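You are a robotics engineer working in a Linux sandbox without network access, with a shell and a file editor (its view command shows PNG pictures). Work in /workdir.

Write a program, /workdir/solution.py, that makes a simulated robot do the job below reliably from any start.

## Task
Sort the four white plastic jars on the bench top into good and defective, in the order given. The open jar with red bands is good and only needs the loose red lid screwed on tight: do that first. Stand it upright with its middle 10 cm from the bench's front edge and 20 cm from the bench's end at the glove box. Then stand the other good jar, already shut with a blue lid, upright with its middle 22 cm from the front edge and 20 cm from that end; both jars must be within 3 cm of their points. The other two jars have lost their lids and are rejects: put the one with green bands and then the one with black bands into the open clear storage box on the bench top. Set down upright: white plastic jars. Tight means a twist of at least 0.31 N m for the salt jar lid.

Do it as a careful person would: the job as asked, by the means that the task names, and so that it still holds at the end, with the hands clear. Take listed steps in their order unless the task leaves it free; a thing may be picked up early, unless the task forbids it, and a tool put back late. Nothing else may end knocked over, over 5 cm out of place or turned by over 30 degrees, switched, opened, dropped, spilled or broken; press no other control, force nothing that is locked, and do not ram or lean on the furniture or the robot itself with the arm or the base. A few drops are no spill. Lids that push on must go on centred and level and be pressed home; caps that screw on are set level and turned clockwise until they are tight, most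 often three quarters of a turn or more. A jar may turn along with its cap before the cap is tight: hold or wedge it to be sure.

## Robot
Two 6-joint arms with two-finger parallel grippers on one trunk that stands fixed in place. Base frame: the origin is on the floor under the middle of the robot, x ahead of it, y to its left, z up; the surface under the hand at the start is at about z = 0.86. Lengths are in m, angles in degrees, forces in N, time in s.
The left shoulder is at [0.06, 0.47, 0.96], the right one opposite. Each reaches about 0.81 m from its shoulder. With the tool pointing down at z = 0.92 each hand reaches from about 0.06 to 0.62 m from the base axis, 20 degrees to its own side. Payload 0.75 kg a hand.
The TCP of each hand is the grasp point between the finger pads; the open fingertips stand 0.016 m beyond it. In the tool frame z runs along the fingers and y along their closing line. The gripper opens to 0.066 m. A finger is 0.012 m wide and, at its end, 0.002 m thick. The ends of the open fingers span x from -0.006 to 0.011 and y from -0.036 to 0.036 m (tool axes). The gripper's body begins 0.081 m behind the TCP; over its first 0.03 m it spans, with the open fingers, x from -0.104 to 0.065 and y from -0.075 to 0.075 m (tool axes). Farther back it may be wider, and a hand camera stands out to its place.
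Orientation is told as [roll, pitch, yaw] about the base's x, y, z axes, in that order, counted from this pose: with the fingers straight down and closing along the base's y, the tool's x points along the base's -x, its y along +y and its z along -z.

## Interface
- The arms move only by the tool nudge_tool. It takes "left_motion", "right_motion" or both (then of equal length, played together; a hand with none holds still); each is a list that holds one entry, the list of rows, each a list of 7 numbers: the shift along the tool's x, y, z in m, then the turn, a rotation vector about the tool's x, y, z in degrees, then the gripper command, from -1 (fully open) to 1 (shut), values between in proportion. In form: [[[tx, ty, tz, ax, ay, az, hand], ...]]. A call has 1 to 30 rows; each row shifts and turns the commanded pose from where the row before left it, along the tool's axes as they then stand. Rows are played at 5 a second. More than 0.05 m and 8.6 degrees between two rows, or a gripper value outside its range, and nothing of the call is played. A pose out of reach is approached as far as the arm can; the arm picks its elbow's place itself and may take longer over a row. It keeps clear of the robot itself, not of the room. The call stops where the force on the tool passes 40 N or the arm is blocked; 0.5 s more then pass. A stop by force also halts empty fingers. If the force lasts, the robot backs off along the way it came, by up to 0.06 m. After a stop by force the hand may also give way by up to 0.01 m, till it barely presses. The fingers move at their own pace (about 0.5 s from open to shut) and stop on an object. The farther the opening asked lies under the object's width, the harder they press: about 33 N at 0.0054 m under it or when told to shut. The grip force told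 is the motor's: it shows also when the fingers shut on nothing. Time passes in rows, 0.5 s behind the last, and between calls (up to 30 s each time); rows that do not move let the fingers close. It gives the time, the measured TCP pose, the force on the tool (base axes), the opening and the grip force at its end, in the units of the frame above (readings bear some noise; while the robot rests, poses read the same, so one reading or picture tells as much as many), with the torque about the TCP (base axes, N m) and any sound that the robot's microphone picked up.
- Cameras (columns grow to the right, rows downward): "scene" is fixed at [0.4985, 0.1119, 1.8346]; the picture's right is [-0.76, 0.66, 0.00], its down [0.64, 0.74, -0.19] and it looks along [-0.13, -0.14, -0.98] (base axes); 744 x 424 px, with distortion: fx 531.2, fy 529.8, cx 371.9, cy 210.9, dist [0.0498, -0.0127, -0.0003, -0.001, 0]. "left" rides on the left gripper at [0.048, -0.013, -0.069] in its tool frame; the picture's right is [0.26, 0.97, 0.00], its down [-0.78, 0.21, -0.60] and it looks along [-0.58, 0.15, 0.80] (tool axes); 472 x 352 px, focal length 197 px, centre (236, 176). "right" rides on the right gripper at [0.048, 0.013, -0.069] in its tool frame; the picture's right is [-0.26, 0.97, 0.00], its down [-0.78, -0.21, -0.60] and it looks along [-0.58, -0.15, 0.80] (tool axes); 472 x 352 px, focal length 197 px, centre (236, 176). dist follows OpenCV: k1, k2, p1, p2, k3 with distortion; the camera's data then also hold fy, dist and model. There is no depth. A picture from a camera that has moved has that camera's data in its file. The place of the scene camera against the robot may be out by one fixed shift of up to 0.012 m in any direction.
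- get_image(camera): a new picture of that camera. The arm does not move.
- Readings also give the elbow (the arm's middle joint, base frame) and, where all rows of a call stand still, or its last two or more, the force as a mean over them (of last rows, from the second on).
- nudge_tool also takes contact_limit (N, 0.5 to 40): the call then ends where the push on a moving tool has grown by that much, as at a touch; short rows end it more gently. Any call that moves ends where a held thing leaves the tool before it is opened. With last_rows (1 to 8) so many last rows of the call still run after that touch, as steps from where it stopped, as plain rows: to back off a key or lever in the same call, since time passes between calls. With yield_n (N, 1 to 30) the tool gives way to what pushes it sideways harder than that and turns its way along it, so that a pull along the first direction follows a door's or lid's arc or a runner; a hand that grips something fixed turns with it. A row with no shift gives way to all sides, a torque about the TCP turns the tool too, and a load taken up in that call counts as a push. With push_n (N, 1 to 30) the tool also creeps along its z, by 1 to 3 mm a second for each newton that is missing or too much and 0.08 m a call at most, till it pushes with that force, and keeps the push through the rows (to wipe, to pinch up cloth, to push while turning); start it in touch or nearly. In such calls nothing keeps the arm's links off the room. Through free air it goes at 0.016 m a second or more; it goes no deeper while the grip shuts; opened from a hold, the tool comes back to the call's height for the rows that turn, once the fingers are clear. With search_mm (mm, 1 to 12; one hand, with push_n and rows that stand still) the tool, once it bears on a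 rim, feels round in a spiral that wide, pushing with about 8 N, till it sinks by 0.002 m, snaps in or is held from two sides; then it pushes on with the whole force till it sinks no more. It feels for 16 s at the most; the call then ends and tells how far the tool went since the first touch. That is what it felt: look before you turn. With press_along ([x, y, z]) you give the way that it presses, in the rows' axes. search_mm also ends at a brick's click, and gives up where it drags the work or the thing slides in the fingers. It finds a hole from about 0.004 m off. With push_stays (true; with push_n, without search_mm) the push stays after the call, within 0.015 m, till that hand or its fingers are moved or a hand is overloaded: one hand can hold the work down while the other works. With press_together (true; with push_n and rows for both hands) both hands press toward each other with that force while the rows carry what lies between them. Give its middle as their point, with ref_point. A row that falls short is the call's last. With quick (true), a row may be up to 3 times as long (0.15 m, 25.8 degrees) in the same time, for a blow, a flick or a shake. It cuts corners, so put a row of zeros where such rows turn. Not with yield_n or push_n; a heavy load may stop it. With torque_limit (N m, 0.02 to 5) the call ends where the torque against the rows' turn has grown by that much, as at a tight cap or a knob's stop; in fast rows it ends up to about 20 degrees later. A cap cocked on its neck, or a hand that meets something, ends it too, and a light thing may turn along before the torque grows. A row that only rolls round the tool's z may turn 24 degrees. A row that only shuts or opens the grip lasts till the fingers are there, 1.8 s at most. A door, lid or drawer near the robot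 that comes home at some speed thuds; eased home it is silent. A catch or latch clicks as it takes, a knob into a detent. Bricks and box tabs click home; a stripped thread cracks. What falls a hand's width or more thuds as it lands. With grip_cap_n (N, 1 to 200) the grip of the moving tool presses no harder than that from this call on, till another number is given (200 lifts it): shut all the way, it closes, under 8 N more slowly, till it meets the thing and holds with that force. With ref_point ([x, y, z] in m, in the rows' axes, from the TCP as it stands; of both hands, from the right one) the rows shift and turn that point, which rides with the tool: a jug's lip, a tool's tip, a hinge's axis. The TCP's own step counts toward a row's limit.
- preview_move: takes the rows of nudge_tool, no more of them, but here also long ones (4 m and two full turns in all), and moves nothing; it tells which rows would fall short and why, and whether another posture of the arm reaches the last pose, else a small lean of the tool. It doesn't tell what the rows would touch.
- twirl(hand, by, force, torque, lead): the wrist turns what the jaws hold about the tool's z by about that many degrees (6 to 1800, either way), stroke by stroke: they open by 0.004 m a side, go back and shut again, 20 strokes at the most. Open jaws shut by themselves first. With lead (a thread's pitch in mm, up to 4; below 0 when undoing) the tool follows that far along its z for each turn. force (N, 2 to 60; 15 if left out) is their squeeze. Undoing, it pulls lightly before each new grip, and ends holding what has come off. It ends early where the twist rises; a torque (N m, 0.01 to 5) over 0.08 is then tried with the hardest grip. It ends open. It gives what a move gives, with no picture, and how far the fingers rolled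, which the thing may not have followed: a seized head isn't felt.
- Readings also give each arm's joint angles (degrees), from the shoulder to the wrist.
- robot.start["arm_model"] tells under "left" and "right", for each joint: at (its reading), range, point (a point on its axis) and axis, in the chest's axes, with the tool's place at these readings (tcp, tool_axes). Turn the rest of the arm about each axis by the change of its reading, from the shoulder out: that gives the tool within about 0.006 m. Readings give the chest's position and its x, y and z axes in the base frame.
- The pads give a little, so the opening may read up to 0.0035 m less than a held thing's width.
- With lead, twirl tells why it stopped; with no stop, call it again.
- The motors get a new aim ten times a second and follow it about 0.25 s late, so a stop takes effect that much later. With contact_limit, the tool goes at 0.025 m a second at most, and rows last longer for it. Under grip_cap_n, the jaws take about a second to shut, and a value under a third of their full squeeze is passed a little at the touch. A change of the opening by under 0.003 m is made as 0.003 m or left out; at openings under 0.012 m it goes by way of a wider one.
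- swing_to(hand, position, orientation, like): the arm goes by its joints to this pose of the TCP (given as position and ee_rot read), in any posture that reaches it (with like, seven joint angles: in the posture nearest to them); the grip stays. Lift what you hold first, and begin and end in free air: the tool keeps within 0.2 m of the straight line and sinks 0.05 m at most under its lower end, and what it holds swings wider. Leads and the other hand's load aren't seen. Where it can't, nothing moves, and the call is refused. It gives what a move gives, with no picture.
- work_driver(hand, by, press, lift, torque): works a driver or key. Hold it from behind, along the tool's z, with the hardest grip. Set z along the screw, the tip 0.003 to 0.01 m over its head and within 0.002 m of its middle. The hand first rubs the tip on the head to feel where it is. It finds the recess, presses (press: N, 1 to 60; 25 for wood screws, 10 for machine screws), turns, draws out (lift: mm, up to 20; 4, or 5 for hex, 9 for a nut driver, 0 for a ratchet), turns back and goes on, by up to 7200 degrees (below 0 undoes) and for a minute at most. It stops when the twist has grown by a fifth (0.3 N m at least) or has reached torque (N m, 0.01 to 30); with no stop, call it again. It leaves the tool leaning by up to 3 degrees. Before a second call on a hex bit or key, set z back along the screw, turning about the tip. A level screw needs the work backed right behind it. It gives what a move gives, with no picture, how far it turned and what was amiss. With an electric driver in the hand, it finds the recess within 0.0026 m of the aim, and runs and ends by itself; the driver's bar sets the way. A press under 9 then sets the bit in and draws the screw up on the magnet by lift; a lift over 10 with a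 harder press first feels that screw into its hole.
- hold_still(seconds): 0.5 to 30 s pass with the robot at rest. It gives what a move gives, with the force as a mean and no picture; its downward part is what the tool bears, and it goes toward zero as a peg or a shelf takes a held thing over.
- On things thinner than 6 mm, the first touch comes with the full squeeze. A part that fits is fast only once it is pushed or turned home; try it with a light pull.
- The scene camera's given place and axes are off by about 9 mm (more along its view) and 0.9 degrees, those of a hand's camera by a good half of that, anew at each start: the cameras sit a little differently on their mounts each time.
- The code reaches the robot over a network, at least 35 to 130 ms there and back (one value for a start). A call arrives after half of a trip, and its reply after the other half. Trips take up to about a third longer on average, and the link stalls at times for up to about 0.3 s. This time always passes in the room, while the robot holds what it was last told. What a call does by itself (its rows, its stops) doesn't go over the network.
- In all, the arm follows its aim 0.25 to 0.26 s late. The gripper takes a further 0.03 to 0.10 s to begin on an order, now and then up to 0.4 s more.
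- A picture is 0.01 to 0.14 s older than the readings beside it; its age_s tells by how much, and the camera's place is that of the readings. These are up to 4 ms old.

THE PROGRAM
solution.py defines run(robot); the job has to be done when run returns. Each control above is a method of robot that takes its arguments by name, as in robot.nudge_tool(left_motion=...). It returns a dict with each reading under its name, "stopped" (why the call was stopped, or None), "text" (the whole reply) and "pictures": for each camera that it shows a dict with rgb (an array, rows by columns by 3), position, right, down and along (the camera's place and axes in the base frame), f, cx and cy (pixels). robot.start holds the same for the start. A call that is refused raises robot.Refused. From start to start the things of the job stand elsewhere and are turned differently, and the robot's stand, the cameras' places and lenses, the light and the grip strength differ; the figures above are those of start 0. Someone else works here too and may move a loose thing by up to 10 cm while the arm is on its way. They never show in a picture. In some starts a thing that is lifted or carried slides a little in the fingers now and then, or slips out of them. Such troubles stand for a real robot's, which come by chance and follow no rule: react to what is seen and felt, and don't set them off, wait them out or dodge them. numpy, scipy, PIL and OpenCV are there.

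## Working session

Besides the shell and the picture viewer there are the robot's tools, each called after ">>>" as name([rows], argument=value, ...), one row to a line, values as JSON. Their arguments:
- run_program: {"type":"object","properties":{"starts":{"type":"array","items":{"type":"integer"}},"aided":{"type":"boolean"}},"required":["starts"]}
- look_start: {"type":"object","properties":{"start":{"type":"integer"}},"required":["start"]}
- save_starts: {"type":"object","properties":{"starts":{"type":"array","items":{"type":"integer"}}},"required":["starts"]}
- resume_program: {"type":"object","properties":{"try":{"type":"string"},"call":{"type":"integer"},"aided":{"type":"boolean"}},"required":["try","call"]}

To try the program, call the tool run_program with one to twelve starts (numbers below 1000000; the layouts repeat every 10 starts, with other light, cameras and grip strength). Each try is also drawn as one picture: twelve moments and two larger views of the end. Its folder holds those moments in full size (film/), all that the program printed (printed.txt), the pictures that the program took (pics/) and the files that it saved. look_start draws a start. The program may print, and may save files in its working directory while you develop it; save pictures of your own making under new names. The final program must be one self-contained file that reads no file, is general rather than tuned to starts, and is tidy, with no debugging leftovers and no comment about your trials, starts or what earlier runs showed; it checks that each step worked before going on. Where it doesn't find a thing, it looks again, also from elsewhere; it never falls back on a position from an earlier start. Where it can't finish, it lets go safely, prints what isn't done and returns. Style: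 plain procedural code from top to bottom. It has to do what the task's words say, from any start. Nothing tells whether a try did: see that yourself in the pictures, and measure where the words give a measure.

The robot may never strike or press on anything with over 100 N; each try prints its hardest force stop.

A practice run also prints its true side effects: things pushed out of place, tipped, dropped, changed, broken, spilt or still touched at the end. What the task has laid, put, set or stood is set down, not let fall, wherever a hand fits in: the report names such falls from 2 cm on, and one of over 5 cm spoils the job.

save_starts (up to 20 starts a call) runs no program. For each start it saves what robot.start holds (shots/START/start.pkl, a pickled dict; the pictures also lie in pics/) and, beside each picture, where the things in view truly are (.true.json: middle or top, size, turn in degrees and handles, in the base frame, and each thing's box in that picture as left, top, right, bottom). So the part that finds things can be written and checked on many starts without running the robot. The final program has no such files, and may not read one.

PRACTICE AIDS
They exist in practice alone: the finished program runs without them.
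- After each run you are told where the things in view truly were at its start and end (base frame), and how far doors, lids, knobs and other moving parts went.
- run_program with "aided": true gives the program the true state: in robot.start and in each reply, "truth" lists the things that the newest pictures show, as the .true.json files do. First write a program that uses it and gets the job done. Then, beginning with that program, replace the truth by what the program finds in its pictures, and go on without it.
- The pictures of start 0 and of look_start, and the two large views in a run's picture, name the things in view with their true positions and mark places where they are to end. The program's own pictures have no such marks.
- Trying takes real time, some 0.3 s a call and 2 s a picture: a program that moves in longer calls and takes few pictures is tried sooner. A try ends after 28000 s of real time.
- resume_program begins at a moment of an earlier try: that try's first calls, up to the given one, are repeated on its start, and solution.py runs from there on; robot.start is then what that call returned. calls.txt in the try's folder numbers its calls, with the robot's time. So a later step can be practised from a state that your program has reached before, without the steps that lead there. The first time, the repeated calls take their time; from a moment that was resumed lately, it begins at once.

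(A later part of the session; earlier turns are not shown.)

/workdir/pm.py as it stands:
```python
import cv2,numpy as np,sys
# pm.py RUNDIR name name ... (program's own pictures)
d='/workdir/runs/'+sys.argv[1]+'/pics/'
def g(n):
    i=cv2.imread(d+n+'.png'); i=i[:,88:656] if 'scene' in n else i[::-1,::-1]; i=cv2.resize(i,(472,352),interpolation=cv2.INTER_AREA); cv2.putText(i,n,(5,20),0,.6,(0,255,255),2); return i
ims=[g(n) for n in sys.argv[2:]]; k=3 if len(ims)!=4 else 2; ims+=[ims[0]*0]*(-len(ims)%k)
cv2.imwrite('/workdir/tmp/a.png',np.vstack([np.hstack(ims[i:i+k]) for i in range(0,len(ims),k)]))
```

View /workdir/tmp/a.png

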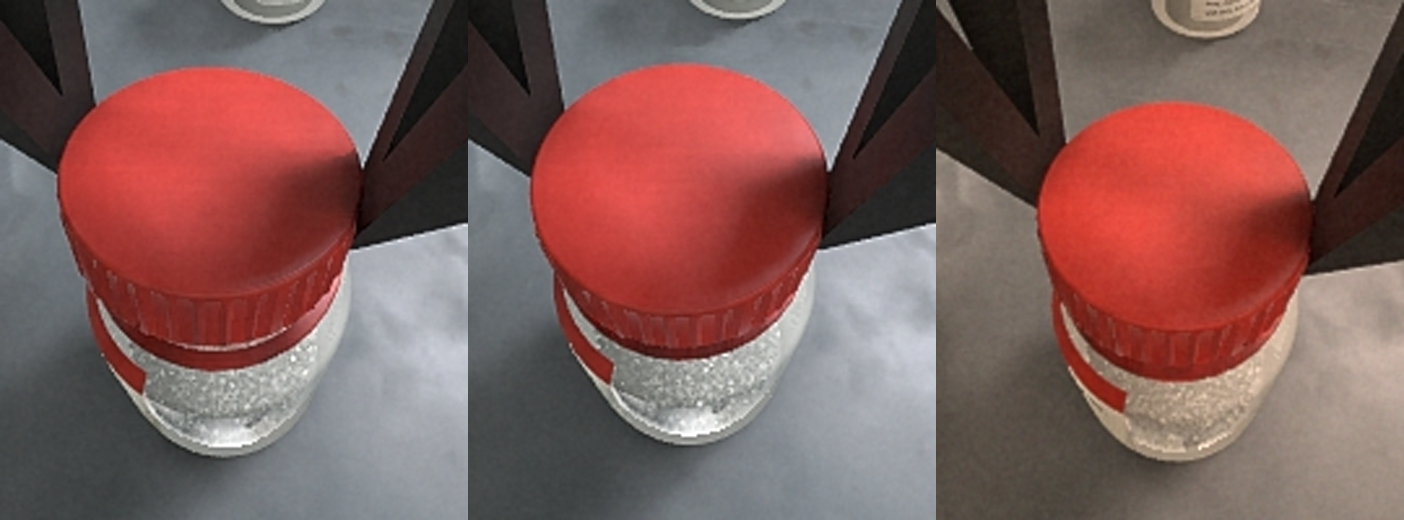

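>>> resume_program(try="021_start418", call=68, aided=true)

```text
start 418: the program ran to its end; ended at 73 s after 3 calls; force stops 0; side effects: salt jar/cap tipped; salt jar/cap is still touched; picture: runs/024_start418/film.png
truly, at the start (base frame, m): salt jar middle [0.42, 0.195, 0.906], turned 80.0 degrees; front strip of the bench top [0.37, -0.5, 0.86], turned -90.0 degrees; alumina jar middle [0.592, 0.177, 0.906], turned 118.0 degrees; zirconia jar middle [0.625, 0.019, 0.906], turned -156.0 degrees; top storage box middle [0.355, -0.239, 0.911], turned -3.0 degrees; carbon black jar middle [0.443, 0.008, 0.906], turned -99.0 degrees; argon refill valve middle [0.633, 0.347, 1.025], turned to -0.0 degrees (shut 0.0, open 90.0); airlock door clamp middle [0.643, 0.195, 1.1], turned to -0.0 degrees (shut 0.0, open 90.0); salt jar lid middle [0.376, 0.11, 0.868], turned -90.0 degrees; alumina jar lid middle [0.592, 0.177, 0.948], turned 118.0 degrees; vacuum valve middle [0.633, 0.482, 1.025], turned to -0.0 degrees (shut 0.0, open 90.0); teaspoon middle [0.54, -0.37, 0.867], turned -86.0 degrees; box lamp button middle [0.657, 0.347, 0.925], slid to -0.0 (shut 0.0, open 0.002); sponge middle [0.646, 0.29, 0.877]; balance tare button middle [0.652, -0.4, 0.917], slid to -0.0 (shut 0.0, open 0.002); vacuum pump button middle [0.657, 0.48, 0.925], slid to -0.0 (shut 0.0, open 0.002)
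truly, at the end (base frame, m): salt jar middle [0.42, 0.195, 0.907], turned 79.0 degrees; front strip of the bench top [0.37, -0.5, 0.86], turned -90.0 degrees; alumina jar middle [0.592, 0.177, 0.906], turned 118.0 degrees; zirconia jar middle [0.625, 0.019, 0.906], turned -156.0 degrees; top storage box middle [0.355, -0.239, 0.911], turned -3.0 degrees; carbon black jar middle [0.443, 0.008, 0.906], turned -99.0 degrees; salt jar lid middle [0.412, 0.208, 0.952], turned -75.0 degrees; alumina jar lid middle [0.592, 0.177, 0.948], turned 118.0 degrees; airlock door clamp middle [0.643, 0.195, 1.1], turned to -0.0 degrees (shut 0.0, open 90.0); sponge middle [0.646, 0.29, 0.877]; argon refill valve middle [0.633, 0.347, 1.025], turned to -0.0 degrees (shut 0.0, open 90.0); box lamp button middle [0.657, 0.347, 0.925], slid to -0.0 (shut 0.0, open 0.002); marker pen middle [0.636, 0.45, 0.869], turned -82.0 degrees; vacuum valve middle [0.633, 0.482, 1.025], turned to -0.0 degrees (shut 0.0, open 90.0); vacuum pump button middle [0.657, 0.48, 0.925], slid to -0.0 (shut 0.0, open 0.002)
truly, parts that move: argon refill valve turns from 0 (shut) to 90 (open) degrees: -0 at the start, -0 to -0 on the way, -0 at the end; airlock door clamp turns from 0 (shut) to 90 (open) degrees: -0 at the start, -0 to -0 on the way, -0 at the end; vacuum valve turns from 0 (shut) to 90 (open) degrees: -0 at the start, -0 to -0 on the way, -0 at the end; box lamp button slides from 0 (shut) to 2 (open) mm: -0 at the start, -0 to -0 on the way, -0 at the end; balance tare button slides from 0 (shut) to 2 (open) mm: -0 at the start, -0 to -0 on the way, -0 at the end; vacuum pump button slides from 0 (shut) to 2 (open) mm: -0 at the start, -0 to -0 on the way, -0 at the end
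{'name': 'salt jar', 'centre': [0.42, 0.195, 0.907], 'size': [0.06, 0.06, 0.093], 'yaw': 79.0, 'tilt': 0, 'foot_top_z': [0.86, 0.953]}
{'name': 'salt jar lid', 'centre': [0.412, 0.208, 0.952], 'size': [0.051, 0.051, 0.016], 'yaw': -75.0, 'tilt': 45, 'foot_top_z': [0.925, 0.98]}
{'left_position': [0.4206, 0.1846, 0.966], 'left_ee_rot': [2.1, -1.3, -88.7], 'left_force': [-2.2, 0.9, 1.0], 'left_mean force': [-2.23, 1.07, 0.67], 'left_ft_torque': [-0.1, -0.18, 0.04], 'left_opening': 0.066, 'left_grasp_force': 0.0, 'left_joint angles': [38.5, 19.6, 0.0, 81.3, -0.3, 76.6, -50.1], 'left_elbow': [0.183, 0.372, 1.2229]}
{'name': 'salt jar', 'centre': [0.42, 0.195, 0.907], 'size': [0.06, 0.06, 0.093], 'yaw': 79.0, 'tilt': 0, 'foot_top_z': [0.86, 0.953]}
{'name': 'salt jar lid', 'centre': [0.412, 0.208, 0.952], 'size': [0.051, 0.051, 0.016], 'yaw': -75.0, 'tilt': 45, 'foot_top_z': [0.925, 0.98]}
```

```bash
cd /workdir
cat > solution.py <<'EOF'
def show(robot,tag,r):
    t=[(t['centre'],t['tilt']) for t in robot.get_image(camera='scene')['truth'] if 'salt' in t['name']]
    print(tag,r['left_position'],r['left_opening'],r['left_grasp_force'],t)
def run(robot):
    for o in (0.0455,0.0485,0.0515,0.055,0.066):
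        show(robot,o,robot.nudge_tool(left_motion=[[[0,0,0,0,0,0,1-2*o/0.066]]*2]))
EOF
```

```text
(no output)
```

>>> resume_program(try="021_start418", call=67, aided=true)

```text
start 418: the program ran to its end; ended at 77 s after 10 calls; force stops 0; side effects: none; picture: runs/025_start418/film.png
truly, at the start (base frame, m): salt jar middle [0.42, 0.195, 0.906], turned 80.0 degrees; front strip of the bench top [0.37, -0.5, 0.86], turned -90.0 degrees; alumina jar middle [0.592, 0.177, 0.906], turned 118.0 degrees; zirconia jar middle [0.625, 0.019, 0.906], turned -156.0 degrees; top storage box middle [0.355, -0.239, 0.911], turned -3.0 degrees; carbon black jar middle [0.443, 0.008, 0.906], turned -99.0 degrees; argon refill valve middle [0.633, 0.347, 1.025], turned to -0.0 degrees (shut 0.0, open 90.0); airlock door clamp middle [0.643, 0.195, 1.1], turned to -0.0 degrees (shut 0.0, open 90.0); salt jar lid middle [0.376, 0.11, 0.868], turned -90.0 degrees; alumina jar lid middle [0.592, 0.177, 0.948], turned 118.0 degrees; vacuum valve middle [0.633, 0.482, 1.025], turned to -0.0 degrees (shut 0.0, open 90.0); teaspoon middle [0.54, -0.37, 0.867], turned -86.0 degrees; box lamp button middle [0.657, 0.347, 0.925], slid to -0.0 (shut 0.0, open 0.002); sponge middle [0.646, 0.29, 0.877]; balance tare button middle [0.652, -0.4, 0.917], slid to -0.0 (shut 0.0, open 0.002); vacuum pump button middle [0.657, 0.48, 0.925], slid to -0.0 (shut 0.0, open 0.002)
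truly, at the end (base frame, m): salt jar middle [0.42, 0.196, 0.906], turned 80.0 degrees; front strip of the bench top [0.37, -0.5, 0.86], turned -90.0 degrees; alumina jar middle [0.592, 0.177, 0.906], turned 118.0 degrees; zirconia jar middle [0.625, 0.019, 0.906], turned -156.0 degrees; top storage box middle [0.355, -0.239, 0.911], turned -3.0 degrees; carbon black jar middle [0.443, 0.008, 0.906], turned -99.0 degrees; salt jar lid middle [0.42, 0.196, 0.951], turned -88.0 degrees; alumina jar lid middle [0.592, 0.177, 0.948], turned 118.0 degrees; airlock door clamp middle [0.643, 0.195, 1.1], turned to -0.0 degrees (shut 0.0, open 90.0); sponge middle [0.646, 0.29, 0.877]; argon refill valve middle [0.633, 0.347, 1.025], turned to -0.0 degrees (shut 0.0, open 90.0); box lamp button middle [0.657, 0.347, 0.925], slid to -0.0 (shut 0.0, open 0.002); marker pen middle [0.636, 0.45, 0.869], turned -82.0 degrees; vacuum valve middle [0.633, 0.482, 1.025], turned to -0.0 degrees (shut 0.0, open 90.0); vacuum pump button middle [0.657, 0.48, 0.925], slid to -0.0 (shut 0.0, open 0.002)
truly, parts that move: argon refill valve turns from 0 (shut) to 90 (open) degrees: -0 at the start, -0 to -0 on the way, -0 at the end; airlock door clamp turns from 0 (shut) to 90 (open) degrees: -0 at the start, -0 to -0 on the way, -0 at the end; vacuum valve turns from 0 (shut) to 90 (open) degrees: -0 at the start, -0 to -0 on the way, -0 at the end; box lamp button slides from 0 (shut) to 2 (open) mm: -0 at the start, -0 to -0 on the way, -0 at the end; balance tare button slides from 0 (shut) to 2 (open) mm: -0 at the start, -0 to -0 on the way, -0 at the end; vacuum pump button slides from 0 (shut) to 2 (open) mm: -0 at the start, -0 to -0 on the way, -0 at the end
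0.0455 [0.4207, 0.1845, 0.9662] 0.0492 23.6 [([0.421, 0.195, 0.907], 1), ([0.422, 0.193, 0.954], 7)]
0.0485 [0.4207, 0.1846, 0.9662] 0.0498 5.0 [([0.42, 0.195, 0.907], 1), ([0.422, 0.193, 0.954], 7)]
0.0515 [0.4206, 0.1846, 0.966] 0.0519 0.2 [([0.421, 0.196, 0.907], 0), ([0.421, 0.196, 0.952], 0)]
0.055 [0.4206, 0.1847, 0.9659] 0.0549 0.1 [([0.42, 0.196, 0.906], 0), ([0.42, 0.196, 0.951], 0)]
0.066 [0.4206, 0.1848, 0.9658] 0.0658 0.0 [([0.42, 0.196, 0.906], 0), ([0.42, 0.196, 0.951], 0)]
```

```bash
cd /workdir; cat > solution.py <<'EOF'
def show(robot,tag,r):
    t=[(t['centre'],t['tilt']) for t in robot.get_image(camera='scene')['truth'] if 'salt' in t['name']]
    print(tag,r['left_position'],r['left_opening'],r['left_grasp_force'],t)
def run(robot):
    for k in range(8):
        show(robot,k,robot.nudge_tool(left_motion=[[[0,0,-0.003*(1+k//4*2),0,0,0,1]]]))
EOF
```

```text
(no output)
```

>>> resume_program(try="021_start418", call=67, aided=true)

```text
start 418: the program ran to its end; ended at 77 s after 16 calls; force stops 0; side effects: salt jar/cap is still touched; picture: runs/026_start418/film.png
truly, at the start (base frame, m): salt jar middle [0.42, 0.195, 0.906], turned 80.0 degrees; front strip of the bench top [0.37, -0.5, 0.86], turned -90.0 degrees; alumina jar middle [0.592, 0.177, 0.906], turned 118.0 degrees; zirconia jar middle [0.625, 0.019, 0.906], turned -156.0 degrees; top storage box middle [0.355, -0.239, 0.911], turned -3.0 degrees; carbon black jar middle [0.443, 0.008, 0.906], turned -99.0 degrees; argon refill valve middle [0.633, 0.347, 1.025], turned to -0.0 degrees (shut 0.0, open 90.0); airlock door clamp middle [0.643, 0.195, 1.1], turned to -0.0 degrees (shut 0.0, open 90.0); salt jar lid middle [0.376, 0.11, 0.868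], turned -90.0 degrees; alumina jar lid middle [0.592, 0.177, 0.948], turned 118.0 degrees; vacuum valve middle [0.633, 0.482, 1.025], turned to -0.0 degrees (shut 0.0, open 90.0); teaspoon middle [0.54, -0.37, 0.867], turned -86.0 degrees; box lamp button middle [0.657, 0.347, 0.925], slid to -0.0 (shut 0.0, open 0.002); sponge middle [0.646, 0.29, 0.877]; balance tare button middle [0.652, -0.4, 0.917], slid to -0.0 (shut 0.0, open 0.002); vacuum pump button middle [0.657, 0.48, 0.925], slid to -0.0 (shut 0.0, open 0.002)
truly, at the end (base frame, m): salt jar middle [0.42, 0.196, 0.906], turned 80.0 degrees; front strip of the bench top [0.37, -0.5, 0.86], turned -90.0 degrees; alumina jar middle [0.592, 0.177, 0.906], turned 118.0 degrees; zirconia jar middle [0.625, 0.019, 0.906], turned -156.0 degrees; top storage box middle [0.355, -0.239, 0.911], turned -3.0 degrees; carbon black jar middle [0.443, 0.008, 0.906], turned -99.0 degrees; salt jar lid middle [0.419, 0.195, 0.988], turned -90.0 degrees; alumina jar lid middle [0.592, 0.177, 0.948], turned 118.0 degrees; airlock door clamp middle [0.643, 0.195, 1.1], turned to -0.0 degrees (shut 0.0, open 90.0); argon refill valve middle [0.633, 0.347, 1.025], turned to -0.0 degrees (shut 0.0, open 90.0); sponge middle [0.646, 0.29, 0.877]; box lamp button middle [0.657, 0.347, 0.925], slid to -0.0 (shut 0.0, open 0.002); marker pen middle [0.636, 0.45, 0.869], turned -82.0 degrees; vacuum valve middle [0.633, 0.482, 1.025], turned to -0.0 degrees (shut 0.0, open 90.0); vacuum pump button middle [0.657, 0.48, 0.925], slid to -0.0 (shut 0.0, open 0.002); airlock door middle [0.855, 0.216, 1.1], turned to 0.0 degrees (shut 0.0, open 100.0)
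truly, parts that move: argon refill valve turns from 0 (shut) to 90 (open) degrees: -0 at the start, -0 to -0 on the way, -0 at the end; airlock door clamp turns from 0 (shut) to 90 (open) degrees: -0 at the start, -0 to -0 on the way, -0 at the end; vacuum valve turns from 0 (shut) to 90 (open) degrees: -0 at the start, -0 to -0 on the way, -0 at the end; box lamp button slides from 0 (shut) to 2 (open) mm: -0 at the start, -0 to -0 on the way, -0 at the end; balance tare button slides from 0 (shut) to 2 (open) mm: -0 at the start, -0 to -0 on the way, -0 at the end; vacuum pump button slides from 0 (shut) to 2 (open) mm: -0 at the start, -0 to -0 on the way, -0 at the end; airlock door turns from 0 (shut) to 100 (open) degrees: 0 at the start, 0 to 0 on the way, 0 at the end
0 [0.4201, 0.185, 0.9664] 0.0492 24.2 [([0.42, 0.195, 0.907], 0), ([0.421, 0.194, 0.954], 8)]
1 [0.4187, 0.186, 0.9669] 0.0492 23.7 [([0.42, 0.196, 0.906], 0), ([0.42, 0.195, 0.955], 8)]
2 [0.419, 0.1858, 0.9695] 0.0492 23.9 [([0.42, 0.196, 0.906], 0), ([0.42, 0.195, 0.957], 8)]
3 [0.4189, 0.186, 0.9714] 0.0492 23.8 [([0.42, 0.196, 0.906], 0), ([0.42, 0.195, 0.959], 8)]
4 [0.4187, 0.1859, 0.9781] 0.0492 24.0 [([0.42, 0.196, 0.906], 0), ([0.42, 0.195, 0.966], 8)]
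5 [0.4179, 0.1866, 0.9835] 0.0492 23.7 [([0.42, 0.196, 0.906], 0), ([0.419, 0.196, 0.971], 9)]
6 [0.4186, 0.1861, 0.9915] 0.0492 24.1 [([0.42, 0.196, 0.906], 0), ([0.419, 0.195, 0.98], 9)]
7 [0.4184, 0.1862, 0.9994] 0.0492 23.9 [([0.42, 0.196, 0.906], 0), ([0.419, 0.195, 0.988], 9)]
```

```bash
cd /workdir; cat runs/021_start413/printed.txt | head -4; python3 - <<'EOF'
L=[l.split() for l in open('/workdir/runs/021_start413/calls.txt')]
s=''.join({'nudge_tool':'n','hold_still':'h','get_image':'g','swing_to':'s'}[l[3]] for l in L)
for i in range(180,min(len(s),330),50): print(i+1,L[i][1],s[i:i+50])
EOF
ls runs/021_start413/pics/*right.png | tr '\n' ' ' | sed 's#runs/021_start413/pics/##g' | cut -c1-600
```

```text
The jar with red bands has slipped out of the fingers.
Lost sight of the jar with red bands.
The jar with green bands has slipped out of the fingers.
Lost sight of the jar with green bands.
181 223.2 ssshgnnhgnnnnnnnhgggnnnsshgsshgshgshgshgssshgshgsh
231 276.3 gsshgsshgnnnnhgnnnnnhgggnnnhgggnnhgnnnnnnhgshgnnnh
281 322.0 gnnnnnnhgggnnnhgggnnnhgnnnnnnhgsssshgnnhgnnnnnnnns
000_right.png 030_right.png 034_right.png 038_right.png 043_right.png 115_right.png 123_right.png 131_right.png 205_right.png 255_right.png 258_right.png 261_right.png 265_right.png 351_right.png 355_right.png 392_right.png 395_right.png 398_right.png 402_right.png 433_right.png 436_right.png 439_right.png 442_right.png 470_right.png 473_right.png 476_right.png 480_right.png 509_right.png 513_right.png 516_right.png 519_right.png 546_right.png 549_right.png 553_right.png 557_right.png 586_right.png 589_right.png 593_right.png 596_right.png 623_right.png 626_right.png 629_right.png 634_right.pn
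```

```bash
cd /workdir; python3 - <<'EOF'
L=[l.split() for l in open('/workdir/runs/021_start413/calls.txt')]
for i in range(308,336): print(L[i][0],L[i][1],L[i][3][:5],end='; ')
EOF
cat > solution.py <<'EOF'
def show(robot,tag,r):
    t=[(t['centre'],t['tilt']) for t in robot.get_image(camera='scene')['truth'] if 'zirc' in t['name']]
    print(tag,r['right_position'],r['right_ee_rot'],r['right_opening'],r['right_grasp_force'],t)
def run(robot):
    show(robot,'now',robot.start)
    show(robot,'later',robot.hold_still(seconds=0.5))
EOF
```

```text
309 349.3 nudge; 310 350.4 hold_; 311 350.4 get_i; 312 352.8 swing; 313 354.1 swing; 314 355.4 swing; 315 356.7 swing; 316 357.8 hold_; 317 357.9 get_i; 318 359.2 nudge; 319 360.0 nudge; 320 361.2 hold_; 321 361.3 get_i; 322 362.9 nudge; 323 363.9 nudge; 324 364.7 nudge; 325 366.1 nudge; 326 367.1 nudge; 327 368.0 nudge; 328 369.6 nudge; 329 371.2 nudge; 330 372.5 swing; 331 373.7 swing; 332 374.8 hold_; 333 374.9 get_i; 334 376.6 swing; 335 377.8 swing; 336 378.9 hold_; 
```

>>> resume_program(try="021_start413", call=325, aided=true)

```text
start 413: the program ran to its end; ended at 367 s after 3 calls; force stops 0; side effects: zirconia jar is still touched; picture: runs/027_start413/film.png
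truly, at the start (base frame, m): salt jar middle [0.385, 0.126, 0.906], turned 118.0 degrees; front strip of the bench top [0.42, -0.55, 0.86], turned -90.0 degrees; alumina jar middle [0.541, 0.096, 0.906], turned -33.0 degrees; zirconia jar middle [0.537, -0.053, 0.906], turned -177.0 degrees; top storage box middle [0.396, -0.299, 0.911], turned 109.0 degrees; carbon black jar middle [0.382, -0.084, 0.906], turned -131.0 degrees; salt jar lid middle [0.34, 0.027, 0.868], turned -90.0 degrees; alumina jar lid middle [0.541, 0.096, 0.948], turned -33.0 degrees; airlock door clamp middle [0.693, 0.145, 1.1], turned to -0.0 degrees (shut 0.0, open 90.0); sponge middle [0.61, 0.207, 0.876]; argon refill valve middle [0.683, 0.297, 1.025], turned to -0.0 degrees (shut 0.0, open 90.0); marker pen middle [0.6, 0.367, 0.869], turned -82.0 degrees
truly, at the end (base frame, m): salt jar middle [0.378, 0.298, 0.906], turned 124.0 degrees; front strip of the bench top [0.42, -0.55, 0.86], turned -90.0 degrees; alumina jar middle [0.5, 0.299, 0.906], turned -33.0 degrees; zirconia jar middle [0.538, -0.053, 0.907], turned -177.0 degrees; top storage box middle [0.396, -0.299, 0.911], turned 109.0 degrees; carbon black jar middle [0.382, -0.084, 0.906], turned -131.0 degrees; salt jar lid middle [0.378, 0.298, 0.949], turned -34.0 degrees; sponge middle [0.61, 0.207, 0.876]; airlock door clamp middle [0.693, 0.145, 1.1], turned to -0.0 degrees (shut 0.0, open 90.0); petri dish middle [0.82, -0.02, 0.867], turned -90.0 degrees; vial cap middle [0.82, -0.17, 0.92], turned -104.0 degrees; vial middle [0.82, -0.17, 0.893], turned -104.0 degrees; vial cap middle [0.82, -0.201, 0.92], turned -96.0 degrees; vial middle [0.82, -0.201, 0.893], turned -96.0 degrees; vial cap middle [0.82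, -0.232, 0.92], turned -88.0 degrees; vial middle [0.82, -0.232, 0.893], turned -88.0 degrees
truly, parts that move: airlock door clamp turns from 0 (shut) to 90 (open) degrees: -0 at the start, -0 to -0 on the way, -0 at the end; argon refill valve turns from 0 (shut) to 90 (open) degrees: -0 at the start, -0 to -0 on the way, -0 at the end; box lamp button slides from 0 (shut) to 2 (open) mm: -0 at the start, -0 to -0 on the way, -0 at the end; vacuum valve turns from 0 (shut) to 90 (open) degrees: -0 at the start, -0 to -0 on the way, -0 at the end; vacuum pump button slides from 0 (shut) to 2 (open) mm: -0 at the start, -0 to -0 on the way, -0 at the end; airlock door turns from 0 (shut) to 100 (open) degrees: 0 at the start, 0 to 0 on the way, 0 at the end
now [0.5318, -0.046, 0.9559] [-3.3, -46.8, 14.6] 0.0447 33.1 [([0.538, -0.053, 0.907], 0)]
later [0.5319, -0.0459, 0.9562] [-3.3, -46.9, 14.6] 0.0447 32.7 [([0.538, -0.053, 0.907], 0)]
```

>>> resume_program(try="021_start413", call=327, aided=true)

```text
start 413: the program ran to its end; ended at 369 s after 3 calls; force stops 0; side effects: none; picture: runs/028_start413/film.png
truly, at the start (base frame, m): salt jar middle [0.385, 0.126, 0.906], turned 118.0 degrees; front strip of the bench top [0.42, -0.55, 0.86], turned -90.0 degrees; alumina jar middle [0.541, 0.096, 0.906], turned -33.0 degrees; zirconia jar middle [0.537, -0.053, 0.906], turned -177.0 degrees; top storage box middle [0.396, -0.299, 0.911], turned 109.0 degrees; carbon black jar middle [0.382, -0.084, 0.906], turned -131.0 degrees; salt jar lid middle [0.34, 0.027, 0.868], turned -90.0 degrees; alumina jar lid middle [0.541, 0.096, 0.948], turned -33.0 degrees; airlock door clamp middle [0.693, 0.145, 1.1], turned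 to -0.0 degrees (shut 0.0, open 90.0); sponge middle [0.61, 0.207, 0.876]; argon refill valve middle [0.683, 0.297, 1.025], turned to -0.0 degrees (shut 0.0, open 90.0); marker pen middle [0.6, 0.367, 0.869], turned -82.0 degrees
truly, at the end (base frame, m): salt jar middle [0.378, 0.298, 0.906], turned 124.0 degrees; front strip of the bench top [0.42, -0.55, 0.86], turned -90.0 degrees; alumina jar middle [0.5, 0.299, 0.906], turned -33.0 degrees; zirconia jar middle [0.536, -0.051, 0.906], turned 178.0 degrees; top storage box middle [0.396, -0.299, 0.911], turned 109.0 degrees; carbon black jar middle [0.382, -0.084, 0.906], turned -131.0 degrees; salt jar lid middle [0.378, 0.298, 0.949], turned -34.0 degrees; airlock door clamp middle [0.693, 0.145, 1.1], turned to -0.0 degrees (shut 0.0, open 90.0); sponge middle [0.61, 0.207, 0.876]; petri dish middle [0.82, -0.02, 0.867], turned -90.0 degrees; vial cap middle [0.82, -0.17, 0.92], turned -104.0 degrees; vial middle [0.82, -0.17, 0.893], turned -104.0 degrees; vial cap middle [0.82, -0.201, 0.92], turned -96.0 degrees; vial middle [0.82, -0.201, 0.893], turned -96.0 degrees; vial cap middle [0.853, -0.17, 0.956], turned -72.0 degrees; vial cap middle [0.82, -0.232, 0.92], turned -88.0 degrees
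truly, parts that move: airlock door clamp turns from 0 (shut) to 90 (open) degrees: -0 at the start, -0 to -0 on the way, -0 at the end; argon refill valve turns from 0 (shut) to 90 (open) degrees: -0 at the start, -0 to -0 on the way, -0 at the end
now [0.532, -0.0459, 0.978] [-3.5, -46.8, 14.5] 0.0455 0.1 [([0.552, -0.049, 0.91], 15)]
later [0.5326, -0.0459, 0.9792] [-3.7, -47.0, 14.7] 0.0 24.1 [([0.536, -0.051, 0.906], 0)]
```

>>> resume_program(try="021_start413", call=328, aided=true)

```text
start 413: the program ran to its end; ended at 371 s after 3 calls; force stops 0; side effects: none; picture: runs/029_start413/film.png
truly, at the start (base frame, m): salt jar middle [0.385, 0.126, 0.906], turned 118.0 degrees; front strip of the bench top [0.42, -0.55, 0.86], turned -90.0 degrees; alumina jar middle [0.541, 0.096, 0.906], turned -33.0 degrees; zirconia jar middle [0.537, -0.053, 0.906], turned -177.0 degrees; top storage box middle [0.396, -0.299, 0.911], turned 109.0 degrees; carbon black jar middle [0.382, -0.084, 0.906], turned -131.0 degrees; salt jar lid middle [0.34, 0.027, 0.868], turned -90.0 degrees; alumina jar lid middle [0.541, 0.096, 0.948], turned -33.0 degrees; airlock door clamp middle [0.693, 0.145, 1.1], turned to -0.0 degrees (shut 0.0, open 90.0); sponge middle [0.61, 0.207, 0.876]; argon refill valve middle [0.683, 0.297, 1.025], turned to -0.0 degrees (shut 0.0, open 90.0); marker pen middle [0.6, 0.367, 0.869], turned -82.0 degrees
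truly, at the end (base frame, m): salt jar middle [0.378, 0.298, 0.906], turned 124.0 degrees; front strip of the bench top [0.42, -0.55, 0.86], turned -90.0 degrees; alumina jar middle [0.5, 0.299, 0.906], turned -33.0 degrees; zirconia jar middle [0.538, -0.053, 0.906], turned -177.0 degrees; top storage box middle [0.396, -0.299, 0.911], turned 109.0 degrees; carbon black jar middle [0.382, -0.084, 0.906], turned -131.0 degrees; salt jar lid middle [0.378, 0.298, 0.949], turned -34.0 degrees; airlock door clamp middle [0.693, 0.145, 1.1], turned to -0.0 degrees (shut 0.0, open 90.0); sponge middle [0.61, 0.207, 0.876]; petri dish middle [0.82, -0.02, 0.867], turned -90.0 degrees; vial cap middle [0.82, -0.17, 0.92], turned -104.0 degrees; vial middle [0.82, -0.17, 0.893], turned -104.0 degrees; vial cap middle [0.82, -0.201, 0.92], turned -96.0 degrees; vial middle [0.82, -0.201, 0.893], turned -96.0 degrees; vial cap middle [0.853, -0.17, 0.956], turned -72.0 degrees; vial cap middle [0.82, -0.232, 0.92], turned -88.0 degrees
truly, parts that move: airlock door clamp turns from 0 (shut) to 90 (open) degrees: -0 at the start, -0 to -0 on the way, -0 at the end; argon refill valve turns from 0 (shut) to 90 (open) degrees: -0 at the start, -0 to -0 on the way, -0 at the end
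now [0.5327, -0.0463, 0.9792] [-3.7, -46.9, 14.8] 0.0658 0.1 [([0.538, -0.053, 0.906], 0)]
later [0.5328, -0.046, 0.9803] [-3.7, -47.0, 14.8] 0.0658 0.1 [([0.538, -0.053, 0.906], 0)]
```

```bash
cd /workdir; python3 pm.py 021_start413 $(ls runs/021_start413/pics/*.png | sed 's#.*/##; s#.png##' | awk -F_ '$1>=394 && $1<=436' | head -9); ls runs/021_start413/pics/*.png | sed 's#.*/##; s#.png##' | awk -F_ '$1>=385 && $1<=440' | tr '\n' ' '
```

```text
386_left 392_right 395_right 398_right 402_right 406_scene 410_left 413_left 416_left 419_left 423_left 426_left 433_right 436_right 439_right 
```

>>> resume_program(try="021_start413", call=331, aided=true)

```text
start 413: the program ran to its end; ended at 375 s after 3 calls; force stops 0; side effects: none; picture: runs/030_start413/film.png
truly, at the start (base frame, m): salt jar middle [0.385, 0.126, 0.906], turned 118.0 degrees; front strip of the bench top [0.42, -0.55, 0.86], turned -90.0 degrees; alumina jar middle [0.541, 0.096, 0.906], turned -33.0 degrees; zirconia jar middle [0.537, -0.053, 0.906], turned -177.0 degrees; top storage box middle [0.396, -0.299, 0.911], turned 109.0 degrees; carbon black jar middle [0.382, -0.084, 0.906], turned -131.0 degrees; salt jar lid middle [0.34, 0.027, 0.868], turned -90.0 degrees; alumina jar lid middle [0.541, 0.096, 0.948], turned -33.0 degrees; airlock door clamp middle [0.693, 0.145, 1.1], turned to -0.0 degrees (shut 0.0, open 90.0); sponge middle [0.61, 0.207, 0.876]; argon refill valve middle [0.683, 0.297, 1.025], turned to -0.0 degrees (shut 0.0, open 90.0); marker pen middle [0.6, 0.367, 0.869], turned -82.0 degrees
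truly, at the end (base frame, m): salt jar middle [0.378, 0.298, 0.906], turned 124.0 degrees; front strip of the bench top [0.42, -0.55, 0.86], turned -90.0 degrees; alumina jar middle [0.5, 0.299, 0.906], turned -33.0 degrees; zirconia jar middle [0.538, -0.053, 0.906], turned -177.0 degrees; top storage box middle [0.396, -0.299, 0.911], turned 109.0 degrees; carbon black jar middle [0.382, -0.084, 0.906], turned -131.0 degrees; salt jar lid middle [0.378, 0.298, 0.949], turned -34.0 degrees; alumina jar lid middle [0.5, 0.299, 0.948], turned -33.0 degrees
truly, parts that move: airlock door clamp turns from 0 (shut) to 90 (open) degrees: -0 at the start, -0 to -0 on the way, -0 at the end; argon refill valve turns from 0 (shut) to 90 (open) degrees: -0 at the start, -0 to -0 on the way, -0 at the end
now [0.1739, -0.2289, 1.1059] [-0.3, -0.2, 64.6] 0.0658 0.1 [([0.538, -0.053, 0.906], 0)]
later [0.1729, -0.2295, 1.1054] [-0.2, -0.1, 64.8] 0.0658 0.0 [([0.538, -0.053, 0.906], 0)]
```

View /workdir/tmp/a.png

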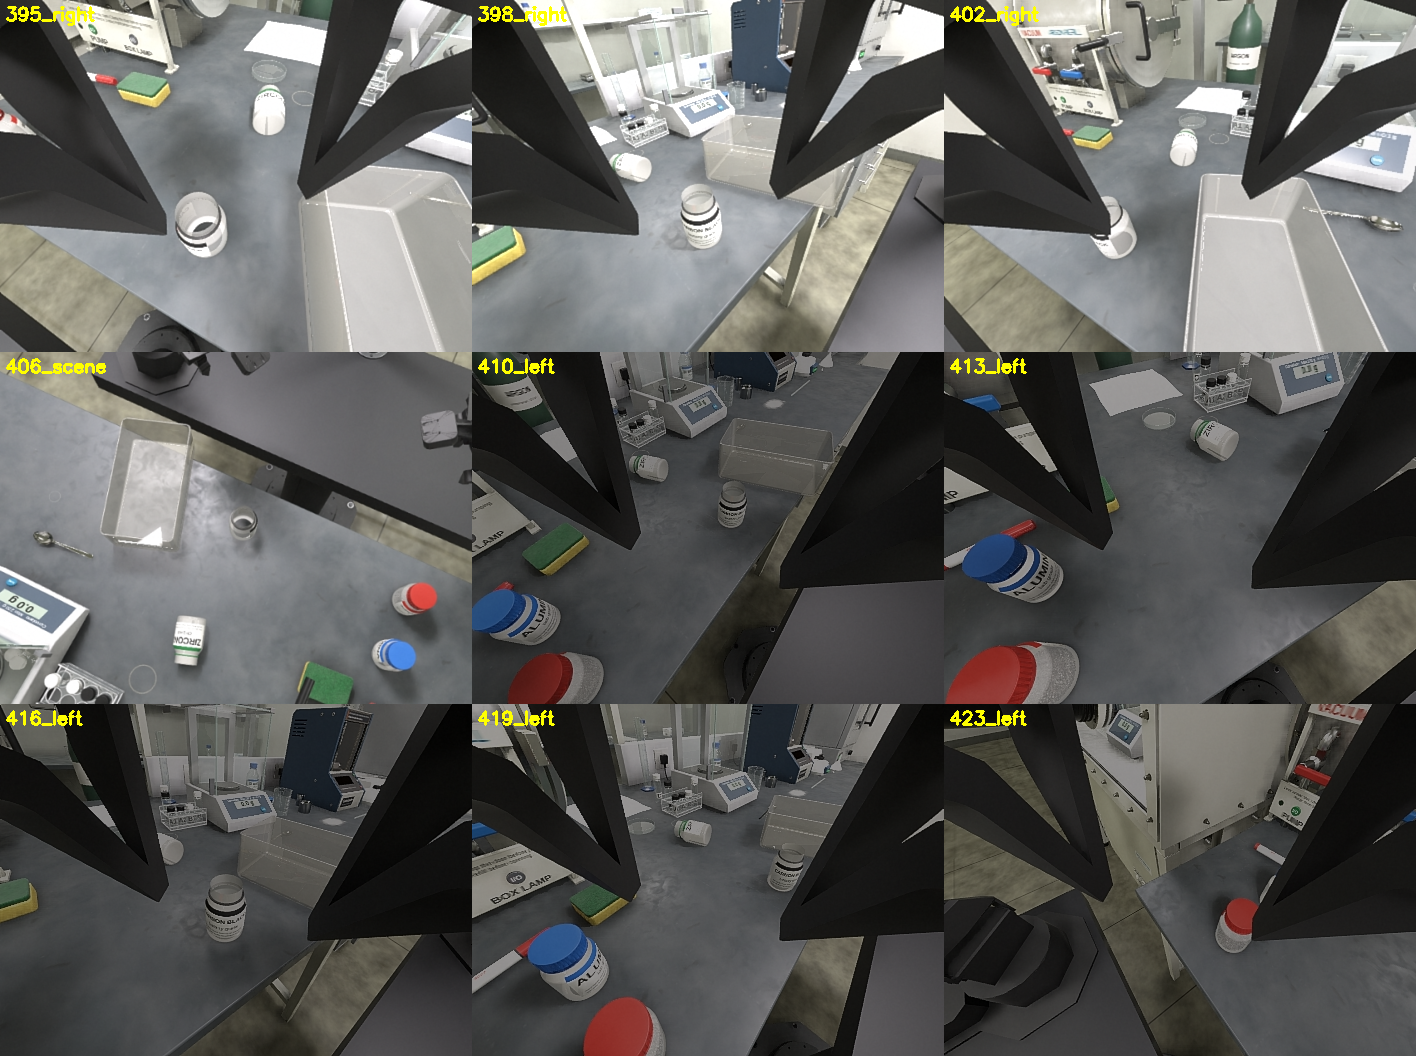

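```bash
cd /workdir; ls runs/021_start413 runs/030_start413; head -c 600 runs/030_start413/calls.txt; echo; tail -8 runs/030_start413/calls.txt; sed -n 1,6p runs/021_start413/calls.txt
```

```text
runs/021_start413:
calls.txt
film
film.png
pics
printed.txt
solution.py

runs/030_start413:
calls.txt
film
film.png
pics
printed.txt
solution.py
1 1.4 s swing_to
2 2.7 s swing_to
3 4.0 s swing_to
4 5.2 s swing_to
5 6.3 s hold_still
6 6.4 s get_image
7 9.0 s swing_to
8 10.2 s swing_to
9 11.2 s hold_still
10 11.3 s get_image
11 13.1 s swing_to
12 14.2 s hold_still
13 14.3 s get_image
14 15.6 s swing_to
15 16.7 s swing_to
16 17.8 s hold_still
17 17.9 s get_image
18 19.6 s swing_to
19 21.1 s swing_to
20 22.1 s hold_still
21 22.2 s get_image
22 24.3 s swing_to
23 25.5 s swing_to
24 26.6 s swing_to
25 27.7 s hold_still
26 27.8 s get_image
27 29.6 s swing_to
28 30.7 s hold_still
29 30.8 s get_image
30 32.5 s swing_to
31 34.0 s swing_to
32 35.
327 368.1 s nudge_tool
328 369.5 s nudge_tool
329 371.1 s nudge_tool
330 372.3 s swing_to
331 373.6 s swing_to
332 373.6 s get_image
333 374.8 s hold_still
334 374.9 s get_image
1 1.4 s swing_to
2 2.7 s swing_to
3 4.0 s swing_to
4 5.2 s swing_to
5 6.3 s hold_still
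6 6.4 s get_image
```

```bash
cd /workdir
cat > tmp/slip.py <<'EOF'
import numpy as np
def run(robot):
    r=robot.nudge_tool(right_motion=[[[0,0,0,0,0,0,1]]*3],**CAP)
    print(r['right_opening'],r['right_grasp_force'])
    up=np.array([np.sin(.817),0,-np.cos(.817)])*-1*np.array([1,1,-1])
    r=robot.nudge_tool(right_motion=[[[*(up*.015),0,0,0,1]]*2])
    print(r['right_position'],r['right_opening'],r['right_grasp_force'],r['stopped'])
    for k in range(14):
        g=robot.get_image(camera='scene'); print([(t['centre'],t['tilt']) for t in g['truth'] if 'zirc' in t['name']],end=' ')
    for k in range(3):
        r=robot.nudge_tool(right_motion=[[[0,0,0,0,0,0,1]]]); g=robot.get_image(camera='scene')
        print(r['clock'],r['right_opening'],r['right_grasp_force'],[(t['centre'],t['tilt']) for t in g['truth'] if 'zirc' in t['name']])
EOF
(echo "CAP={}"; cat tmp/slip.py) > solution.py
```

```text
(no output)
```

>>> resume_program(try="021_start413", call=324, aided=true)

```text
start 413: the program ran to its end; ended at 371 s after 22 calls; force stops 0; side effects: zirconia jar is still touched; picture: runs/031_start413/film.png
truly, at the start (base frame, m): salt jar middle [0.385, 0.126, 0.906], turned 118.0 degrees; front strip of the bench top [0.42, -0.55, 0.86], turned -90.0 degrees; alumina jar middle [0.541, 0.096, 0.906], turned -33.0 degrees; zirconia jar middle [0.537, -0.053, 0.906], turned -177.0 degrees; top storage box middle [0.396, -0.299, 0.911], turned 109.0 degrees; carbon black jar middle [0.382, -0.084, 0.906], turned -131.0 degrees; salt jar lid middle [0.34, 0.027, 0.868], turned -90.0 degrees; alumina jar lid middle [0.541, 0.096, 0.948], turned -33.0 degrees; airlock door clamp middle [0.693, 0.145, 1.1], turned to -0.0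 degrees (shut 0.0, open 90.0); sponge middle [0.61, 0.207, 0.876]; argon refill valve middle [0.683, 0.297, 1.025], turned to -0.0 degrees (shut 0.0, open 90.0); marker pen middle [0.6, 0.367, 0.869], turned -82.0 degrees
truly, at the end (base frame, m): salt jar middle [0.378, 0.298, 0.906], turned 124.0 degrees; front strip of the bench top [0.42, -0.55, 0.86], turned -90.0 degrees; alumina jar middle [0.5, 0.299, 0.906], turned -33.0 degrees; zirconia jar middle [0.539, -0.051, 0.911], turned 177.0 degrees; top storage box middle [0.396, -0.299, 0.911], turned 109.0 degrees; carbon black jar middle [0.382, -0.084, 0.906], turned -131.0 degrees; salt jar lid middle [0.378, 0.298, 0.949], turned -34.0 degrees; airlock door clamp middle [0.693, 0.145, 1.1], turned to -0.0 degrees (shut 0.0, open 90.0); sponge middle [0.61, 0.207, 0.876]; petri dish middle [0.82, -0.02, 0.867], turned -90.0 degrees; vial cap middle [0.82, -0.17, 0.92], turned -104.0 degrees; vial middle [0.82, -0.17, 0.893], turned -104.0 degrees; vial cap middle [0.82, -0.201, 0.92], turned -96.0 degrees; vial middle [0.82, -0.201, 0.893], turned -96.0 degrees; vial cap middle [0.82, -0.232, 0.92], turned -88.0 degrees; vial middle [0.82, -0.232, 0.893], turned -88.0 degrees
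truly, parts that move: airlock door clamp turns from 0 (shut) to 90 (open) degrees: -0 at the start, -0 to -0 on the way, -0 at the end; argon refill valve turns from 0 (shut) to 90 (open) degrees: -0 at the start, -0 to -0 on the way, -0 at the end; box lamp button slides from 0 (shut) to 2 (open) mm: -0 at the start, -0 to -0 on the way, -0 at the end; vacuum valve turns from 0 (shut) to 90 (open) degrees: -0 at the start, -0 to -0 on the way, -0 at the end; vacuum pump button slides from 0 (shut) to 2 (open) mm: -0 at the start, -0 to -0 on the way, -0 at the end; airlock door turns from 0 (shut) to 100 (open) degrees: 0 at the start, 0 to 0 on the way, 0 at the end
0.0447 32.9
[0.5318, -0.0462, 0.9677] 0.0455 0.1 None
[([0.539, -0.053, 0.906], 0)] [([0.539, -0.053, 0.907], 0)] [([0.539, -0.053, 0.907], 0)] [([0.538, -0.052, 0.907], 0)] [([0.538, -0.052, 0.908], 0)] [([0.538, -0.052, 0.908], 0)] [([0.538, -0.052, 0.908], 0)] [([0.538, -0.052, 0.909], 0)] [([0.538, -0.052, 0.909], 0)] [([0.538, -0.052, 0.909], 0)] [([0.538, -0.052, 0.909], 0)] [([0.538, -0.051, 0.909], 0)] [([0.538, -0.051, 0.909], 0)] [([0.538, -0.051, 0.909], 0)] 369.4 0.0429 32.7 [([0.538, -0.051, 0.91], 0)]
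370.3 0.0429 32.8 [([0.538, -0.051, 0.91], 0)]
371.2 0.0429 32.8 [([0.539, -0.051, 0.911], 0)]
```

```bash
cd /workdir; (echo "CAP={'grip_cap_n':10}"; cat tmp/slip.py) > solution.py
```

```text
(no output)
```

>>> resume_program(try="021_start413", call=324, aided=true)

```text
start 413: the program ran to its end; ended at 373 s after 22 calls; force stops 0; side effects: zirconia jar is still touched; picture: runs/032_start413/film.png
truly, at the start (base frame, m): salt jar middle [0.385, 0.126, 0.906], turned 118.0 degrees; front strip of the bench top [0.42, -0.55, 0.86], turned -90.0 degrees; alumina jar middle [0.541, 0.096, 0.906], turned -33.0 degrees; zirconia jar middle [0.537, -0.053, 0.906], turned -177.0 degrees; top storage box middle [0.396, -0.299, 0.911], turned 109.0 degrees; carbon black jar middle [0.382, -0.084, 0.906], turned -131.0 degrees; salt jar lid middle [0.34, 0.027, 0.868], turned -90.0 degrees; alumina jar lid middle [0.541, 0.096, 0.948], turned -33.0 degrees; airlock door clamp middle [0.693, 0.145, 1.1], turned to -0.0 degrees (shut 0.0, open 90.0); sponge middle [0.61, 0.207, 0.876]; argon refill valve middle [0.683, 0.297, 1.025], turned to -0.0 degrees (shut 0.0, open 90.0); marker pen middle [0.6, 0.367, 0.869], turned -82.0 degrees
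truly, at the end (base frame, m): salt jar middle [0.378, 0.298, 0.906], turned 124.0 degrees; front strip of the bench top [0.42, -0.55, 0.86], turned -90.0 degrees; alumina jar middle [0.5, 0.299, 0.906], turned -33.0 degrees; zirconia jar middle [0.536, -0.053, 0.922], turned -176.0 degrees; top storage box middle [0.396, -0.299, 0.911], turned 109.0 degrees; carbon black jar middle [0.382, -0.084, 0.906], turned -131.0 degrees; salt jar lid middle [0.378, 0.298, 0.949], turned -34.0 degrees; sponge middle [0.61, 0.207, 0.876]; airlock door clamp middle [0.693, 0.145, 1.1], turned to -0.0 degrees (shut 0.0, open 90.0); vial cap middle [0.82, -0.17, 0.92], turned -104.0 degrees; vial middle [0.82, -0.17, 0.893], turned -104.0 degrees; vial cap middle [0.82, -0.201, 0.92], turned -96.0 degrees; vial middle [0.82, -0.201, 0.893], turned -96.0 degrees; vial cap middle [0.853, -0.17, 0.956], turned -72.0 degrees; vial cap middle [0.82, -0.232, 0.92], turned -88.0 degrees; tall vial middle [0.853, -0.17, 0.911], turned -72.0 degrees
truly, parts that move: airlock door clamp turns from 0 (shut) to 90 (open) degrees: -0 at the start, -0 to -0 on the way, -0 at the end; argon refill valve turns from 0 (shut) to 90 (open) degrees: -0 at the start, -0 to -0 on the way, -0 at the end
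0.0455 8.2
[0.5319, -0.046, 0.9687] 0.0455 8.3 None
[([0.536, -0.054, 0.919], 2)] [([0.536, -0.054, 0.92], 2)] [([0.536, -0.054, 0.92], 1)] [([0.536, -0.054, 0.92], 1)] [([0.536, -0.054, 0.92], 1)] [([0.536, -0.054, 0.92], 1)] [([0.536, -0.053, 0.92], 1)] [([0.536, -0.053, 0.92], 1)] [([0.536, -0.053, 0.92], 1)] [([0.536, -0.053, 0.92], 1)] [([0.536, -0.053, 0.92], 1)] [([0.536, -0.053, 0.92], 1)] [([0.536, -0.053, 0.92], 1)] [([0.536, -0.053, 0.92], 1)] 370.6 0.0455 8.0 [([0.536, -0.053, 0.921], 1)]
371.5 0.0455 8.2 [([0.536, -0.053, 0.921], 1)]
372.4 0.0455 8.2 [([0.536, -0.053, 0.922], 1)]
```

View /workdir/runs/022_start411/v007.jpg

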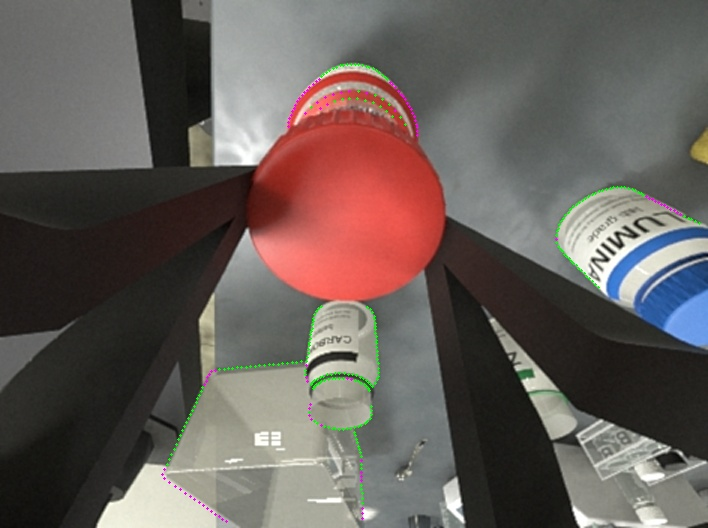

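```bash
cd /workdir; cat off.py; ls runs/022_start411/*.pkl runs/022_start408/*.pkl; grep -h "wanted salt" runs/01[5-9]*/dbg.txt | grep -c False;  grep -h "wanted salt" runs/01[5-9]*/dbg.txt | wc -l; cat t9.py 2>/dev/null | head -30
```

```text
import pickle,json,sys,time,types,glob
src=''.join(open(f).read() for f in sorted(glob.glob('src/[a-y]_*.py')))
exec(compile(src,'lib','exec'))
np.set_printoptions(precision=1,suppress=True,linewidth=200,floatmode='fixed',sign=' ')
NAMES={'salt jar':'salt','salt jar lid':'lid','alumina jar':'blue','zirconia jar':'green','carbon black jar':'black','top storage box':'box'}
CORNER={0:(.28,.45),1:(.23,.55),2:(.28,.45),3:(.28,.5),4:(.23,.45),5:(.23,.45),6:(.38,.45),7:(.23,.55),8:(.23,.55),9:(.23,.55)}
def truth_of(L): return {NAMES[t['name']]:np.array(t['centre'][:2]+[t['yaw']*DEG]) for t in L if t['name'] in NAMES}
def layout(s): return truth_of(json.load(open(f'shots/{s%10}/pics/000_scene.true.json'))['things'])
def overlay(world,view,rgb,names=None,k=2):
    im=cv2.resize(rgb[:,:,::-1],None,fx=k,fy=k,interpolation=cv2.INTER_CUBIC)
    for e in measure(view,outlines(world,view,names or things(world)),2):
        for p,g in zip(e['pixels'],e['good']): cv2.circle(im,tuple(((p+.5)*k-.5).round().astype(int).tolist()),1,(0,255,0) if g else (255,0,255),-1)
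    return im
runs/022_start408/end.pkl
runs/022_start408/f008.pkl
runs/022_start408/seat0.pkl
runs/022_start411/end.pkl
runs/022_start411/f007.pkl
2
377
exec(open('off.py').read())
for s in (1,4,15):
    w=pickle.load(open(f'tmp/w{s}.pkl','rb')); w['lids']={'blue':LID_SHUT}; site=place_of(w,'salt'); print(s)
    above=true_joints(w,'left',site+(LID_GRIP+.006)*UP,aim(0,0),1); rolled=np.repeat(above[None],len(ROLLS),0); rolled[:,5]=ROLLS
    for t in (74,76,78):
        hd=np.arange(10,60,5)*DEG
        holds=np.array([grip_joints(w,'right',site+BODY_GRIP*UP,t*DEG,hd,-1,b) for b in (0,.035,.07)])
        g=clearance(w,'right',holds,('salt','lid'),False).min(0)
        win=[np.lib.stride_tricks.sliding_window_view(clearance(w,'left',rolled,('salt','lid'),q),10).min(1).max() for q in holds[0]]
        print('  ',t,g*1e3,np.array(win)*1e3,np.abs(holds[...,4]).min(0)/DEG)
```

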